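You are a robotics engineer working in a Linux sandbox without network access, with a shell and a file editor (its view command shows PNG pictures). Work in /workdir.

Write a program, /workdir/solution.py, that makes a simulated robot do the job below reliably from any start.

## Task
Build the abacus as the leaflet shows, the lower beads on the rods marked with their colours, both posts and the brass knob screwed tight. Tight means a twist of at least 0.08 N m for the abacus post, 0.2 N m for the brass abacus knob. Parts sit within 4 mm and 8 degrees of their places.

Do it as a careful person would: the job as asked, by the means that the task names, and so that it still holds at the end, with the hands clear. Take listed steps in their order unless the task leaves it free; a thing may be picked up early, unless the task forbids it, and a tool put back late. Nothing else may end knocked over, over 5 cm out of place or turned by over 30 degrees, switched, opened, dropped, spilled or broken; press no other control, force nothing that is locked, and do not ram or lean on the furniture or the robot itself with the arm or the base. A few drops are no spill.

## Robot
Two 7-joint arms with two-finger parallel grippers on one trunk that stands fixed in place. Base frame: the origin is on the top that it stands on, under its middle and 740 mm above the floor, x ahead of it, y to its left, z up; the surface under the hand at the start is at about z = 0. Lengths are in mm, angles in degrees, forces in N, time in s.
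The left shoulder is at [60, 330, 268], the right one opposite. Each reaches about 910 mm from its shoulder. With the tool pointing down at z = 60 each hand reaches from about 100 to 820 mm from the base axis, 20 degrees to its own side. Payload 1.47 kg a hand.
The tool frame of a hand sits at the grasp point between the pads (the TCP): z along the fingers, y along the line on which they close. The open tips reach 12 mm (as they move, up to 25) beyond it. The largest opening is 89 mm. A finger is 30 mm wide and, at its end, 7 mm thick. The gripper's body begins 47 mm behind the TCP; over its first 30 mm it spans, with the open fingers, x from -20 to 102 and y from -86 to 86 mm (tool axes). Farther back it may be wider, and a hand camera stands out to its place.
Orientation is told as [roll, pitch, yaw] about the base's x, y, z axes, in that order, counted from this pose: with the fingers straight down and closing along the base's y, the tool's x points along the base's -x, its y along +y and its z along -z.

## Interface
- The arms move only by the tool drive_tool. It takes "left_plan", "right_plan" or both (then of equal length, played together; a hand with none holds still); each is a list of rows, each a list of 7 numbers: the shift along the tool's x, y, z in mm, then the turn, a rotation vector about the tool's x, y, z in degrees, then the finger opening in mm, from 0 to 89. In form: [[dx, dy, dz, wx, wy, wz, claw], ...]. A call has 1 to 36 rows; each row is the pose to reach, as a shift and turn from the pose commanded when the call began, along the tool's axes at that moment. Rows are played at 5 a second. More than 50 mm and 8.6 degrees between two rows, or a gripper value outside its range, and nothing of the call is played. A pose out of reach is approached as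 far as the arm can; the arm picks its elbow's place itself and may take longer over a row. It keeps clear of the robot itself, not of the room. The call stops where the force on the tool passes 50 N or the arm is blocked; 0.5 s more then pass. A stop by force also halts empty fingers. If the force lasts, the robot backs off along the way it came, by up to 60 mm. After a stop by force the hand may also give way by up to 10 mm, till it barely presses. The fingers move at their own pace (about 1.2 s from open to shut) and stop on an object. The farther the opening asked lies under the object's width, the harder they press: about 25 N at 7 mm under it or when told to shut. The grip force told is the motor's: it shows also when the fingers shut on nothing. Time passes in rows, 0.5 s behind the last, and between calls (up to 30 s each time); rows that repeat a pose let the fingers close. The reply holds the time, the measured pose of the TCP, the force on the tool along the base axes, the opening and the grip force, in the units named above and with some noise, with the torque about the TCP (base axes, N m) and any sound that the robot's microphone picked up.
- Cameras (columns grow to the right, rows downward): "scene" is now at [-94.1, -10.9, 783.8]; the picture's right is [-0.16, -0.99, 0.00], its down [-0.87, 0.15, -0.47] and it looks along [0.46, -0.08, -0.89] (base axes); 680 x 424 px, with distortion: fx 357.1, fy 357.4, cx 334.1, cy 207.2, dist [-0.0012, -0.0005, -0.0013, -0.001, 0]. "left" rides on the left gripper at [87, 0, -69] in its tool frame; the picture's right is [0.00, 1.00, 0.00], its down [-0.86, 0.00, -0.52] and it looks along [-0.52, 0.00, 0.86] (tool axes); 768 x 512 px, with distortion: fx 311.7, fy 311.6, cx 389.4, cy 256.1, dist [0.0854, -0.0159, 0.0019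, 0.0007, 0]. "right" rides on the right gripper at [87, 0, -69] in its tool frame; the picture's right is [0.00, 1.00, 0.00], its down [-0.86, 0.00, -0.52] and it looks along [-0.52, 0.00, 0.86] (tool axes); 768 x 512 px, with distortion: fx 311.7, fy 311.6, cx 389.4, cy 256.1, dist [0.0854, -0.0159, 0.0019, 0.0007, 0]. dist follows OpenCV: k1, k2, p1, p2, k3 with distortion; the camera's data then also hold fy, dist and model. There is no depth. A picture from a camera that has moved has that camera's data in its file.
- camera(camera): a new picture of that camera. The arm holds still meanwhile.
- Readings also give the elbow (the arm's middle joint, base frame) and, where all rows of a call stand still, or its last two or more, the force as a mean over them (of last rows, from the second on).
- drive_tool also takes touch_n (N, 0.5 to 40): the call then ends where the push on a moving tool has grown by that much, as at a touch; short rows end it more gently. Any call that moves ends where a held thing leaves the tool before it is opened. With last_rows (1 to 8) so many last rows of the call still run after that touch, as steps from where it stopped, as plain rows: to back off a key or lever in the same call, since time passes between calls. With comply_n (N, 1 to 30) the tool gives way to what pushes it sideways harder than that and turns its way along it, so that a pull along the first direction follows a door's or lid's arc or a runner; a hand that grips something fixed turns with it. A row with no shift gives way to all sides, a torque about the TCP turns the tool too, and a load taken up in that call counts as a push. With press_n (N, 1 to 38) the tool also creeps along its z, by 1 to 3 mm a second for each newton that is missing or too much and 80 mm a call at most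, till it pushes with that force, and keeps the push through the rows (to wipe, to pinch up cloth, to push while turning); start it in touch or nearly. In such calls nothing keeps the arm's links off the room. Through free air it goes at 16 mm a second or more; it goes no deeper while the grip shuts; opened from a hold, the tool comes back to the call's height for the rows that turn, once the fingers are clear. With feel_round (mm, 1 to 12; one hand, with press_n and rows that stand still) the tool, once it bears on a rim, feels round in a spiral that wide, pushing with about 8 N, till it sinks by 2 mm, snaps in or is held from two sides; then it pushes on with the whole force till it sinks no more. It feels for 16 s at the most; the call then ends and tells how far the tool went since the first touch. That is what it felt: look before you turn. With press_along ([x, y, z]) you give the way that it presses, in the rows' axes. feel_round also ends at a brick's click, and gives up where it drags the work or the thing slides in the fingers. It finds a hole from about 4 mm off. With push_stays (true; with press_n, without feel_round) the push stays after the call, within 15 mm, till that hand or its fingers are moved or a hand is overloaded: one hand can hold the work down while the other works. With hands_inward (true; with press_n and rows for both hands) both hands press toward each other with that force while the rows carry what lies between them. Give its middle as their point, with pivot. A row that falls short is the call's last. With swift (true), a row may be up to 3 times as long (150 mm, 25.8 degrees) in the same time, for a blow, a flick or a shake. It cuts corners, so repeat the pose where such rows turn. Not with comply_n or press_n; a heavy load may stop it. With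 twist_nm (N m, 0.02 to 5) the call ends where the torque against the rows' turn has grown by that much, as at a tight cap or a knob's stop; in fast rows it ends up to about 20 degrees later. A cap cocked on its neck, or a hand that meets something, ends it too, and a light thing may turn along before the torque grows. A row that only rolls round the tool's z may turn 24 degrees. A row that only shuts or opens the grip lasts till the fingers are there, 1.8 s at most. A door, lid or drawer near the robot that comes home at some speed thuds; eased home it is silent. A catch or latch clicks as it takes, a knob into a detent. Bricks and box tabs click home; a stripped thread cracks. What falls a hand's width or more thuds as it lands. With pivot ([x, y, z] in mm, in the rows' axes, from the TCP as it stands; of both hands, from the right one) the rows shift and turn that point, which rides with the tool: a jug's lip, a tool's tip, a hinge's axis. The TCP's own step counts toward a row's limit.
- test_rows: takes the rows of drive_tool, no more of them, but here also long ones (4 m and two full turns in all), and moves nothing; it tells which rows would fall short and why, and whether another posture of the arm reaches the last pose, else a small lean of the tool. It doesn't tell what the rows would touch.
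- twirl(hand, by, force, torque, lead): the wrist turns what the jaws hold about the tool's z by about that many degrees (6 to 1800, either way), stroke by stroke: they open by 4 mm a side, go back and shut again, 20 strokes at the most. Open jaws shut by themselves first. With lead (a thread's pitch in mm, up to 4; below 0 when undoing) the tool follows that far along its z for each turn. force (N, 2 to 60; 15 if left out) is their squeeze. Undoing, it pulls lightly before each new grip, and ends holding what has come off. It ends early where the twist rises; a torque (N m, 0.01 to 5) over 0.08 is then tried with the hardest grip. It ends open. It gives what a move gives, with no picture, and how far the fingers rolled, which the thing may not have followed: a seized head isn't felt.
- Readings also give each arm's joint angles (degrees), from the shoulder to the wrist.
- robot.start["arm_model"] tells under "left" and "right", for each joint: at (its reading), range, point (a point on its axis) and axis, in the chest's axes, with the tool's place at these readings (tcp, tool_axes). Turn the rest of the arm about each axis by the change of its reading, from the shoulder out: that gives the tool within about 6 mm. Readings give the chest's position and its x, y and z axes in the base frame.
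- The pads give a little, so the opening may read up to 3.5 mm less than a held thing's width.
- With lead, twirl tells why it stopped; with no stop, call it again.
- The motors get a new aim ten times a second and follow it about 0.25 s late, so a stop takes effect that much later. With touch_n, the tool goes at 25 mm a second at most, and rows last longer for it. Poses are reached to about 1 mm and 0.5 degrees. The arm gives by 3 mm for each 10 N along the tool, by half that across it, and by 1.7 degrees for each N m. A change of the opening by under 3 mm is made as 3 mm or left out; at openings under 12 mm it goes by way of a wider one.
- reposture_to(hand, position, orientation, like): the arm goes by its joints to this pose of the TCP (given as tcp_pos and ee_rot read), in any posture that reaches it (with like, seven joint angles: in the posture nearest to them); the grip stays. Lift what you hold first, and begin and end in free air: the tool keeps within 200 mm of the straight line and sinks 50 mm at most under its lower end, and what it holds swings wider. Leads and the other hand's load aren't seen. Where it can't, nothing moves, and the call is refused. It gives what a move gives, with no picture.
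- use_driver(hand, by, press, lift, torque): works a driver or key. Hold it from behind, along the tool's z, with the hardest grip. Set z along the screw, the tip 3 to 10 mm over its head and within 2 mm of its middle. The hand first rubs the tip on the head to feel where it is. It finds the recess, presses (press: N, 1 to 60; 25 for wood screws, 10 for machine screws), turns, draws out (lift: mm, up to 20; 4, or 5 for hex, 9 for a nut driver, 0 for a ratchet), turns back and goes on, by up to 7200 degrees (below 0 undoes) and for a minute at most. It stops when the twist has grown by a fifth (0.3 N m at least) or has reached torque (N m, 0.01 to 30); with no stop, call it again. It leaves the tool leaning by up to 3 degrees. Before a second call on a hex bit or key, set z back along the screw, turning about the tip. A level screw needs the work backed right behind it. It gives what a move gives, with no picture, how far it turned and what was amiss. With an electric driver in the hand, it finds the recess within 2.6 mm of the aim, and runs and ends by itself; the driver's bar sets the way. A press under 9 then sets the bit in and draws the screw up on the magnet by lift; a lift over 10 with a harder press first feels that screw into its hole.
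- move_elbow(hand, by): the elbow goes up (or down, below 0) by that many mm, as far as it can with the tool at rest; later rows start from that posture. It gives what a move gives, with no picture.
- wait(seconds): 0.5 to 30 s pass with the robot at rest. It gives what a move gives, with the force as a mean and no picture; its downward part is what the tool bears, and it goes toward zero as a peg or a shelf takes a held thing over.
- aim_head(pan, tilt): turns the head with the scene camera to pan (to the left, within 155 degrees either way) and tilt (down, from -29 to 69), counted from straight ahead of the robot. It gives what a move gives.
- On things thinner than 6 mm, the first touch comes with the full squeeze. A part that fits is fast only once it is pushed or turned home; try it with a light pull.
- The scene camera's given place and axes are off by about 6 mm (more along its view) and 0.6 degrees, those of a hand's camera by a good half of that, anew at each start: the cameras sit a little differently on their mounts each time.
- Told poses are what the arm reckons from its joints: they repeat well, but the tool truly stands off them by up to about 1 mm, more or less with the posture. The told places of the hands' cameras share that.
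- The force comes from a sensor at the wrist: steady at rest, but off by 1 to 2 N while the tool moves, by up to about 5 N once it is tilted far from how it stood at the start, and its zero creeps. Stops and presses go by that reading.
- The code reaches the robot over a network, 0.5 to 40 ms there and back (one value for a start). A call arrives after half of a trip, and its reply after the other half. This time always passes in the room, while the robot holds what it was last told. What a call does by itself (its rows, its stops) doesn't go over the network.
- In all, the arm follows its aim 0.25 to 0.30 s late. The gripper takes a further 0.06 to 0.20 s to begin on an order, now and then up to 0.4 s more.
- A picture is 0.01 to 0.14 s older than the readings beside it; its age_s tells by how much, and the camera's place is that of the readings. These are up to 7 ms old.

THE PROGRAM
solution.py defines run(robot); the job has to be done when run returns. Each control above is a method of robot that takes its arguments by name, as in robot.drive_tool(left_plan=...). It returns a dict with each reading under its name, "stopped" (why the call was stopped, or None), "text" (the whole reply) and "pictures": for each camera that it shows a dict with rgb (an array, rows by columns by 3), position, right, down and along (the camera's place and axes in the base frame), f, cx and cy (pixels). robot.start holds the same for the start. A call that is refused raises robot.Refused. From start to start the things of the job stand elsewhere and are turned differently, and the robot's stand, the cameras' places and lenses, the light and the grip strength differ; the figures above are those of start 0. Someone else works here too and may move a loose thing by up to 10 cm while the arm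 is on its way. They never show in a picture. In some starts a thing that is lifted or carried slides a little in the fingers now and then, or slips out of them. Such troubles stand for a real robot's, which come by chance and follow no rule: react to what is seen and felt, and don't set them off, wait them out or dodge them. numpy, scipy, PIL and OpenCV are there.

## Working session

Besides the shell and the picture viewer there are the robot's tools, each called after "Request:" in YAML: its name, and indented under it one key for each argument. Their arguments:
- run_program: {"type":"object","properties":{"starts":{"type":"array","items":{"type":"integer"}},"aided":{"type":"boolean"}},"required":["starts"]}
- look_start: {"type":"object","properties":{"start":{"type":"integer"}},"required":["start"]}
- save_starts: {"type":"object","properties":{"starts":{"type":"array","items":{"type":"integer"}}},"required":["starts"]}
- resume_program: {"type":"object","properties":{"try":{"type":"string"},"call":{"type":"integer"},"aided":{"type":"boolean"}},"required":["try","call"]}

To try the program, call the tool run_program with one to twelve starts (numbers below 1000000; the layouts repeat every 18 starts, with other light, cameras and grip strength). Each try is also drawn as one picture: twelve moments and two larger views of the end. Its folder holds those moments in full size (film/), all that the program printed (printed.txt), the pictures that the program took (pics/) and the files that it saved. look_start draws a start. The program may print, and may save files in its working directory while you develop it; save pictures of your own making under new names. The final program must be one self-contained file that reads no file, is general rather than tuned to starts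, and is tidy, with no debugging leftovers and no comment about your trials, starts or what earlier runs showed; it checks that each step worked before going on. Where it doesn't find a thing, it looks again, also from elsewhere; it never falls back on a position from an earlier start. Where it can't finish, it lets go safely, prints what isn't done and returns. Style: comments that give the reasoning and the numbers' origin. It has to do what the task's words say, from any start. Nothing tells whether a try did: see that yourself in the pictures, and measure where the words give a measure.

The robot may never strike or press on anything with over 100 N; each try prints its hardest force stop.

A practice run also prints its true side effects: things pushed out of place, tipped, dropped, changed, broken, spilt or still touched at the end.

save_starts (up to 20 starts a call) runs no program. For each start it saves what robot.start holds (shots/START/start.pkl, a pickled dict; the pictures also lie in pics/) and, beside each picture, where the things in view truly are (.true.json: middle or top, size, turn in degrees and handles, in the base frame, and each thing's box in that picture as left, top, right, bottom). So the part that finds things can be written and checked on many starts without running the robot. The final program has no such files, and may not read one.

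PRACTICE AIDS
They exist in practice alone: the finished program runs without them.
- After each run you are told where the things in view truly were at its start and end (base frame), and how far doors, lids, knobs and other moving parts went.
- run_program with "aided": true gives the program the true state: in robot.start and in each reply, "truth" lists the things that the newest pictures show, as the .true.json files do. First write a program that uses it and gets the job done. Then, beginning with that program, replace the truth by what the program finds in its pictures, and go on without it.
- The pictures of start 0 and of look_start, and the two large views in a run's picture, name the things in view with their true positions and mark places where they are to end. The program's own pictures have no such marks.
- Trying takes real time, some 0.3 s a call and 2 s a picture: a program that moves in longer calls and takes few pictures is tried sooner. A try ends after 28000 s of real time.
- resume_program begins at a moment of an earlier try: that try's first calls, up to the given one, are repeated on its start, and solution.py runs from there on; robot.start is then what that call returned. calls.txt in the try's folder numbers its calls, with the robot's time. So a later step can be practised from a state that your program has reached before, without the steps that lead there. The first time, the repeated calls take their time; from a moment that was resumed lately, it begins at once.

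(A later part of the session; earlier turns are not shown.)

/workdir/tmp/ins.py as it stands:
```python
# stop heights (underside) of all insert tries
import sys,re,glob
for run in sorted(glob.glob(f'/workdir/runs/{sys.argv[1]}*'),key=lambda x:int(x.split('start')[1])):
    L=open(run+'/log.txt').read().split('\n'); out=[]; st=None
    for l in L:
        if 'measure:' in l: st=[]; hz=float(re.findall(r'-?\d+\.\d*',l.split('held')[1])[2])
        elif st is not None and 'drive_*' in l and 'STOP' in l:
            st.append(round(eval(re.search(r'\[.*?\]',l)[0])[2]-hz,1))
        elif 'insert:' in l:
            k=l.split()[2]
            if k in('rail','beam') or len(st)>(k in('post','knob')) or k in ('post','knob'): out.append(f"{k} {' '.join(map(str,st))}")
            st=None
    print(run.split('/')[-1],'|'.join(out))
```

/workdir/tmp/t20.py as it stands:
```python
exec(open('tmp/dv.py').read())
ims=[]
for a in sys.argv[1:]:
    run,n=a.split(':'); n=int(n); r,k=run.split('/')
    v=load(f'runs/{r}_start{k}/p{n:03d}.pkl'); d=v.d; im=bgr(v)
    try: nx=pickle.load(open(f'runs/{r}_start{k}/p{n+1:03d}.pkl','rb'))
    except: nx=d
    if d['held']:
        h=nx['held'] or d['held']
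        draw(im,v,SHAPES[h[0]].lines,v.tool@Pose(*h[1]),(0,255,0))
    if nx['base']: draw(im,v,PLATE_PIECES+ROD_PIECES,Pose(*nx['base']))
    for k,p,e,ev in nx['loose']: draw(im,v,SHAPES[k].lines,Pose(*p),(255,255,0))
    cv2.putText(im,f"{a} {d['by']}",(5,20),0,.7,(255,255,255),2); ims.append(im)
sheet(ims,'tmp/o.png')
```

```bash
cd /workdir; python tmp/ins.py 025; python tmp/sum.py 025 | cut -c1-600; grep -E "best_grip|PIC|PRINT|DONE" runs/025_start42/log.txt | awk '$1>50 && $1<440' | cut -c1-130 | uniq | head -60;  grep -vE "fit_base|aim_he|observe" runs/025_start42/log.txt | awk '($1>570 && $1<615)' | cut -c1-130 | tail -42
```

```text
025_start26 post 25.1|post 25.1|beam 194.4 194.3 194.4 194.2|rail 180.1|knob 205.8 205.8 199.9
025_start30 post 25.0|post 25.2|beam 206.3 194.3|rail 206.1 194.0 194.2 180.2|knob 200.6
025_start32 post 25.0|post 24.8|beam 194.1 194.1 194.2 193.9 194.1 194.0|rail 180.2|knob 200.2
025_start35 post 24.6|post 24.8|beam 175.9|rail 179.6|knob 203.5 205.2 198.8
025_start38 post 25.2|post 25.6|beam |rail 193.9 179.8|knob 204.0 205.0 204.0 205.3 205.2 204.4 203.9 205.3 199.1
025_start42 post 24.9|post 24.9|beam 194.2|rail 180.5
025_start43 post 25.0|post 24.9|beam |rail 179.8|knob 204.7 205.1 203.7 200.0
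025_start46 post 25.1|post 26.5|beam 195.7 195.6 195.5 195.4 195.5 195.5 195.5|rail 207.0 207.8 207.4 207.8 181.9|knob 200.5
025_start26 done 5 t=  612.4: [+0.14 r1276]; [+0.14 r1282]; [+0.27 r2018]; 608  The abacus is built.
025_start30 done 5 t=  639.2: [+0.14 r1276]; [+0.14 r1322]; [+0.29 r2011]; 636  The abacus is built.
025_start32 done 5 t=  609.7: [+0.14 r1275]; [+0.14 r1281]; [+0.29 r2011]; 606  The abacus is built.
025_start35 done 5 t=  637.8: 101 held -0.2,5.8,-0.2; 103 held -0.5,5.8,-0.2; [+0.14 r1275]; [+0.14 r1275]; [+0.27 r2026]; 633  The abacus is built.
025_start38 done 5 t=  700.2: [+0.14 r1276]; [+0.14 r1275]; 437  stopped in row 7 (right hand): the held thing left the tool; the commanded pose is now the measured; 437  ! stopped in row 7 (right hand): the held thing left the tool; the co; [+0.29 r2025]; 695  The abacus is built.
025_start42 done 3 t=  731.0: [+0.14 r1274]; 400  ! no grip on a post part; [+0.14 r1274]; 613 NOTSEATED; 613  ! the rail part is not on its seat; 698 OFFLIKE; 702 OFFLIKE; 706 OFFLIKE; 726  Stopped: a rail part within reach is not to be found. Not mounted: ra
025_start43 done 5 t=  677.0: [+0.14 r1274]; [+0.14 r1274]; [+0.27 r2017]; 673  The abacus is built.
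025_start46 done 5 t=  633.5: [+0.14 r1276]; [+0.14 r1276]; [+0.27 r2017]; 630  The abacus is built.
   51.7   PIC 10 left calibrate
   55.3   PIC 11 left calibrate
   59.0   PIC 12 left calibrate
   67.5   PIC 13 scene head_views
   70.1   PIC 14 scene head_views
   76.9   PIC 15 left calibrate
   80.6   PIC 16 left calibrate
   84.2   PIC 17 left calibrate
   87.8   PIC 18 left calibrate
   96.5   PIC 19 scene head_views
   99.0   PIC 20 scene head_views
  106.0   PIC 21 right calibrate
  109.6   PIC 22 right calibrate
  113.2   PIC 23 right calibrate
  116.9   PIC 24 right calibrate
  116.9 best_grip: post [ 470.8 -409.9    9. ][0. 0. 0.] ev 0.9 right cost 3 len 240.0 [ 470.8 -409.9  168. ][ 0.  0. 60.] (0.1s)
  127.3   PIC 25 right pick
  127.3 best_grip: post [ 470.8 -410.     9. ][0. 0. 0.] ev 1.2 right cost 2 len 240.0 [ 470.8 -410.   168. ][ 0.  0. 75.] (0.1s)
  128.9   PIC 26 right sight
  134.2   PIC 27 right sight
  149.9   PIC 28 right measure
  152.5   PIC 29 right measure
  262.6 mount: DONE post [-81.   0.  21.] real 476 (1.8s)
  262.6 best_grip: post [601.2 166.9   9. ][0. 0. 0.] ev 0.2 left cost 25 len 240.0 [601.2 166.9 168. ][  0.   0. -60.] (0.1s)
  272.3   PIC 30 left pick
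  272.3 best_grip: None (0.0s)
  282.9   PIC 31 scene head_views
  282.9 best_grip: post [598.8 166.8   9. ][0. 0. 0.] ev 0.2 left cost 39 len 240.0 [598.8 166.8 168. ][  0.   0. -30.] (0.1s)
  291.6   PIC 32 left pick
  291.6 best_grip: None (0.0s)
  302.1   PIC 33 scene head_views
  302.1 best_grip: post [600.8 167.2   9. ][0. 0. 0.] ev 0.2 left cost 85 len 240.0 [600.8 167.2 168. ][  0.   0. -45.] (0.1s)
  310.8   PIC 34 left pick
  310.8 best_grip: None (0.0s)
  321.3   PIC 35 scene head_views
  321.3 best_grip: post [600.2 167.    9. ][0. 0. 0.] ev 0.2 left cost 55 len 240.0 [600.2 167.  168. ][  0.   0. -60.] (0.1s)
  329.6   PIC 36 left pick
  329.6 best_grip: None (0.0s)
  340.1   PIC 37 scene head_views
  340.1 best_grip: post [598.3 166.7   9. ][0. 0. 0.] ev 0.2 left cost 68 len 240.0 [598.3 166.7 168. ][  0.   0. -30.] (0.1s)
  348.6   PIC 38 left pick
  348.6 best_grip: None (0.0s)
  358.9   PIC 39 scene head_views
  358.9 best_grip: post [600.5 167.2   9. ][0. 0. 0.] ev 0.2 left cost 85 len 240.0 [600.5 167.2 168. ][  0.   0. -45.] (0.1s)
  367.5   PIC 40 left pick
  367.5 best_grip: None (0.0s)
  378.2   PIC 41 scene head_views
  378.2 best_grip: post [600.9 167.3   9. ][0. 0. 0.] ev 0.2 left cost 55 len 240.0 [600.9 167.3 168. ][  0.   0. -60.] (0.1s)
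  386.8   PIC 42 left pick
  386.8 best_grip: None (0.0s)
  397.0   PIC 43 scene head_views
  397.0 best_grip: None (0.1s)
  400.1   PIC 44 scene head_views
  400.1 best_grip: post [ 488.7 -484.8    9. ][0. 0. 0.] ev 0.6 right cost 5 len 240.0 [ 488.7 -484.8  168. ][  0.   0. 105.] (0.1
  400.1 PRINT Trying again: no grip on a post part
  400.1 best_grip: post [ 488.7 -484.8    9. ][0. 0. 0.] ev 0.6 right cost 5 len 240.0 [ 488.7 -484.8  168. ][  0.   0. 105.] (0.1
  407.6   PIC 45 right pick
  407.6 best_grip: post [ 470.5 -470.1    9. ][0. 0. 0.] ev 1.2 right cost 1 len 240.0 [ 470.5 -470.1  168. ][  0.   0. 105.] (0.1
  410.7   PIC 46 right pick
  410.7 best_grip: post [ 470.6 -470.     9. ][0. 0. 0.] ev 1.7 right cost 1 len 240.0 [ 470.6 -470.   168. ][  0.   0. 105.] (0.1
  582.7   drive_  r [360.7, -440.3, 266.1] [0.0, 0.4, -93.5] g43.3 F[0.3, -0.2, -0.1] q[13, -35, -27, 138, -15, 74, -92]    
  583.7   PIC 55 right pick
  583.7 best_grip: rail [ 360.6 -440.1    0. ][ 0.   0.  86.5] ev 7.0 right cost 4 len 240.0 [ 360.6 -440.1   26.5][  0.    0.  -9
  584.8   drive_  r [360.7, -440.2, 266.1] [0.1, 0.2, -93.5] g43.7 F[0.2, 0.0, 0.0] q[13, -35, -27, 139, -15, 74, -92]    
  586.1   drive_  r [359.9, -440.8, 85.9] [-0.2, 0.2, -93.5] g43.7 F[0.4, -0.5, -0.6] q[14, -17, -37, 158, -16, 37, -95]    
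  587.1   PIC 56 right pick
  587.1 best_grip: rail [ 360.3 -439.9    0. ][ 0.   0.  86.5] ev 7.8 right cost 3 len 240.0 [ 360.3 -439.9   26.5][  0.    0.  -9
  587.1   test_rows every row is in reach
  590.5   drive_* r [361.4, -440.9, 26.5] [0.0, 0.2, -93.5] g43.7 F[0.5, 0.1, -0.1] q[20, -2, -41, 159, -3, 22, -105]    
  591.8   drive_  r [361.5, -440.8, 26.5] [-0.1, -0.3, -93.5] g30.0 F[0.4, -0.2, 0.0] q[20, -2, -41, 159, -4, 22, -104]    
  593.8   drive_  r [360.2, -440.2, 266.3] [0.1, -0.3, -93.6] g30.0 F[0.4, -0.1, -0.8] q[13, -35, -26, 139, -16, 74, -91]    
  595.8   drive_  r [214.9, -202.0, 266.6] [0.2, -0.3, -87.5] g30.0 F[0.3, -0.2, -0.7] q[26, -60, 9, 153, 7, 86, -62]    
  596.8   PIC 57 right measure
  596.8 find_base: True [ 344.7 -195.     0. ][  0.    0.  -87.2] (0.0s)
  596.8 measure: True held [ 0.9 -0.1 26.5][ 0.   0.3 -0. ] (0.4s)
  599.3   drive_  r [343.6, -195.8, 258.8] [0.2, -0.2, -87.4] g30.0 F[0.2, -0.2, -0.7] q[22, -32, 3, 141, 2, 71, -69]    
  600.0   drive_  r [344.1, -195.6, 243.1] [0.2, -0.2, -87.4] g30.0 F[0.1, -0.1, -0.5] q[22, -32, 3, 143, 2, 68, -69]    
  601.2   drive_* r [343.6, -196.5, 236.9] [0.1, -0.2, -87.5] g30.0 F[0.3, 0.0, -0.7] q[22, -32, 3, 144, 2, 67, -69]    
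  604.9   drive_* r [344.1, -196.5, 207.0] [0.1, -0.2, -87.4] g30.0 F[0.0, -0.4, 0.6] q[22, -30, 3, 148, 2, 62, -69]  STOP stopped
  604.9 insert: rail at [  0.1  -0.1 180.5][ 0.1  0.1 -0.1] (0.0s)
  605.8   drive_  r [344.1, -196.5, 206.9] [0.1, -0.2, -87.4] g39.7 F[0.5, -0.2, -0.1] q[22, -30, 3, 148, 2, 62, -69]    
  607.8   drive_  r [344.7, -196.3, 266.9] [0.1, -0.2, -87.5] g39.7 F[0.2, -0.2, -0.1] q[22, -32, 3, 140, 1, 72, -69]    
  608.8   PIC 58 right is_seated
  608.8 find_base: True [ 351.3 -195.1    0. ][  0.    0.  -87.3] (0.2s)
  608.8     seatfit 0.21
  608.8     seatfit 0.17
  608.8     seatfit 0.03
  610.1   drive_  r [387.1, -234.3, 296.0] [0.0, -0.1, -87.5] g39.7 F[0.4, -0.2, 0.1] q[19, -27, -2, 131, -1, 76, -75]    
  611.1   PIC 59 right is_seated
  611.1 find_base: False [ 351.3 -195.1    0. ][  0.    0.  -87.3] (0.3s)
  611.1     seatfit 0.20
  611.1     seatfit 0.55
  611.1     seatfit 0.14
  612.4   drive_  r [348.3, -275.1, 325.5] [0.3, -0.1, -87.5] g39.7 F[0.5, -0.2, 0.2] q[18, -37, -5, 133, -3, 83, -78]    
  613.5   PIC 60 right is_seated
  613.5 find_base: False [ 351.3 -195.1    0. ][  0.    0.  -87.3] (0.2s)
  613.5     seatfit 0.17
  613.5     seatfit 0.17
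  613.5     seatfit 0.10
  613.5 is_seated: False (0.9s)
  613.5 PRINT Trying again: the rail part is not on its seat
  613.5 best_grip: None (0.0s)
```

```bash
cd /workdir; grep -vE "drive_|repost|aim_he" runs/025_start42/log.txt | awk '$1<60' | cut -c1-170 | grep -v fit_base | head -40; for s in 46 32; do grep -B32 "insert: beam" runs/025_start$s/log.txt | cut -c1-92 | grep -A2 -E "STOP|measure|drive_\*" | head -24; done; python tmp/t20.py 025/42:1 025/42:4 025/42:58 025/42:59
```

```text
    9.5   PIC 1 scene head_views
   12.1   PIC 2 scene head_views
   12.1 find_room: True [ 333.4 -179.2    0. ][0.  0.  0.1] [548.9 -69.2   0. ][0.  0.  2.9] (0.2s)
   12.1 find_base: True [ 359.  -203.3    0. ][  0.    0.  -87.7] (0.1s)
   19.2   PIC 3 left calibrate
   22.9   PIC 4 left calibrate
   26.5   PIC 5 left calibrate
   30.1   PIC 6 left calibrate
   30.1 find_base: False [ 359.  -203.3    0. ][  0.    0.  -87.7] (0.1s)
   38.7   PIC 7 scene head_views
   41.2   PIC 8 scene head_views
   41.2 find_base: True [ 359.  -203.3    0. ][  0.    0.  -87.7] (0.0s)
   48.1   PIC 9 left calibrate
   51.7   PIC 10 left calibrate
   55.3   PIC 11 left calibrate
   59.0   PIC 12 left calibrate
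   59.0 find_base: False [ 359.  -203.3    0. ][  0.    0.  -87.7] (0.1s)
  352.9   PIC 23 left measure
  352.9 fit_base: 0.97 (0.0s)
  352.9 find_base: True [416.8  25.9   0. ][  0.    0.  -84.6] (0.0s)
  352.9 measure: True held [ 0.3 -0.1 28. ][-0.  -0.1 -0. ] (0.5s)
  354.6   drive_  l [417.9, 26.0, 259.6] [0.1, 0.1, -84.4] g26.0 F[0.5, -0.2, -1.0] q[40, -1
  355.3   drive_  l [417.6, 25.9, 244.6] [0.1, 0.1, -84.4] g26.0 F[0.6, -0.3, -0.8] q[40, -1
  356.3   drive_* l [417.9, 25.4, 238.1] [0.1, 0.1, -84.4] g26.0 F[0.5, -0.1, -0.6] q[40, 0,
  358.0   drive_* l [417.7, 25.8, 223.7] [0.1, 0.1, -84.4] g26.0 F[0.0, 0.0, 0.4] q[40, 0, 0
  358.7   drive_  l [417.4, 25.6, 225.4] [0.1, 0.1, -84.4] g26.0 F[0.5, 0.2, -0.9] q[40, 0, 
  359.5   drive_  l [417.8, 25.1, 225.6] [0.0, 0.1, -84.4] g26.0 F[-1.2, 0.1, -0.7] q[40, 0,
  360.8   drive_* l [418.1, 24.9, 223.6] [0.0, 0.1, -84.4] g26.0 F[-1.4, -0.2, 0.3] q[40, 0,
  361.5   drive_  l [418.6, 25.4, 226.2] [0.0, 0.1, -84.3] g26.0 F[-1.5, -0.2, -0.5] q[40, 0
  362.3   drive_  l [417.6, 26.1, 226.1] [0.1, 0.0, -84.3] g26.0 F[0.0, -0.2, -0.7] q[40, 0,
  363.6   drive_* l [417.6, 26.0, 223.5] [0.1, 0.1, -84.3] g26.0 F[0.2, 0.0, 0.4] q[40, 0, 1
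  364.3   drive_  l [417.3, 25.0, 225.9] [0.1, 0.1, -84.4] g26.0 F[0.5, -0.1, -0.7] q[40, 0,
  365.0   drive_  l [417.7, 26.2, 226.0] [0.1, 0.1, -84.4] g26.0 F[0.1, -0.1, -0.8] q[40, 0,
  366.3   drive_* l [417.8, 26.2, 223.4] [0.1, 0.1, -84.4] g26.0 F[0.3, 0.0, 0.3] q[40, 0, 1
  367.0   drive_  l [417.4, 26.2, 226.0] [0.1, 0.1, -84.4] g26.0 F[0.5, -0.1, -0.5] q[40, 0,
  367.7   drive_  l [417.8, 25.8, 225.8] [0.0, 0.1, -84.4] g26.0 F[-1.2, -0.2, -0.7] q[40, 0
  369.0   drive_* l [417.6, 25.8, 223.5] [0.1, 0.1, -84.3] g26.0 F[-0.5, 0.2, 0.0] q[40, 0, 
  369.7   drive_  l [417.6, 25.8, 225.3] [0.1, 0.1, -84.4] g26.0 F[0.3, -0.1, -0.9] q[40, 0,
  370.4   drive_  l [417.6, 25.7, 226.2] [0.1, 0.1, -84.4] g26.0 F[0.3, -0.2, -0.7] q[40, 0,
  371.7   drive_* l [417.6, 25.7, 223.5] [0.1, 0.1, -84.4] g26.0 F[0.1, 0.1, 0.4] q[40, 0, 1
  372.4   drive_  l [417.4, 25.8, 226.1] [0.1, 0.1, -84.4] g26.0 F[0.5, 0.0, -0.8] q[40, 0, 
  342.9   drive_* r [304.9, 208.6, 26.4] [-0.1, -0.1, -94.7] g40.3 F[0.1, -0.3, -0.2] q[65, 
  344.3   drive_  r [304.9, 208.6, 26.3] [-0.1, -0.1, -94.7] g26.0 F[0.0, -0.2, 0.1] q[65, 3
  346.4   drive_  r [304.0, 208.6, 266.7] [-0.1, 0.0, -94.7] g26.0 F[0.0, 0.3, -0.4] q[63, 2
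--
  349.6   PIC 23 right measure
  349.6 fit_base: 0.95 (0.0s)
  349.6 find_base: True [ 424.8 -163.4    0. ][  0.    0.  -88.2] (0.0s)
  349.6 measure: True held [ 0.6 -0.  26.4][ 0.  -0.1 -0. ] (0.4s)
  351.4   drive_  r [425.5, -164.0, 257.8] [0.0, -0.1, -88.4] g26.0 F[-0.3, -0.1, -0.7] q[26
  352.2   drive_  r [425.4, -164.2, 242.4] [0.0, -0.1, -88.4] g26.0 F[0.0, -0.5, -0.5] q[25,
  353.1   drive_* r [425.5, -164.3, 235.9] [0.0, -0.1, -88.4] g26.0 F[0.1, -0.4, -0.6] q[25,
  355.0   drive_* r [425.8, -163.8, 220.5] [0.0, -0.1, -88.4] g26.0 F[-1.2, -0.7, -0.2] q[25
  355.7   drive_  r [425.6, -164.1, 223.1] [0.0, -0.1, -88.4] g26.0 F[-0.1, -0.2, -0.8] q[25
  356.5   drive_  r [425.6, -164.1, 223.2] [0.0, -0.1, -88.4] g26.0 F[-0.2, -0.2, -0.7] q[25
  357.8   drive_* r [425.8, -164.1, 220.5] [-0.1, -0.1, -88.4] g26.0 F[-2.1, -0.1, 0.4] q[25
  358.6   drive_  r [425.8, -163.8, 222.7] [-0.1, -0.1, -88.4] g26.0 F[-1.0, -1.7, -1.1] q[2
  359.4   drive_  r [425.7, -164.6, 222.7] [0.0, 0.0, -88.4] g26.0 F[-0.1, -0.5, -0.6] q[25,
  360.6   drive_* r [425.7, -164.4, 220.6] [0.0, -0.1, -88.4] g26.0 F[-1.4, -0.3, 0.3] q[25,
  361.4   drive_  r [425.6, -164.4, 222.5] [0.0, -0.1, -88.4] g26.0 F[-0.1, 0.0, -0.8] q[25,
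  362.1   drive_  r [425.6, -164.4, 222.6] [0.0, -0.1, -88.4] g26.0 F[-0.3, 0.0, -0.9] q[25,
  363.4   drive_* r [425.7, -163.9, 220.3] [0.0, -0.1, -88.4] g26.0 F[-0.9, -0.6, -0.1] q[25
  364.2   drive_  r [425.2, -163.8, 223.2] [0.0, -0.1, -88.4] g26.0 F[-0.1, 0.1, -0.4] q[25,
  365.0   drive_  r [425.3, -163.7, 223.3] [0.0, -0.1, -88.4] g26.0 F[-0.2, 0.0, -0.7] q[25,
  366.3   drive_* r [425.7, -164.2, 220.5] [0.0, -0.1, -88.4] g26.0 F[-1.1, -0.4, -0.3] q[25
```

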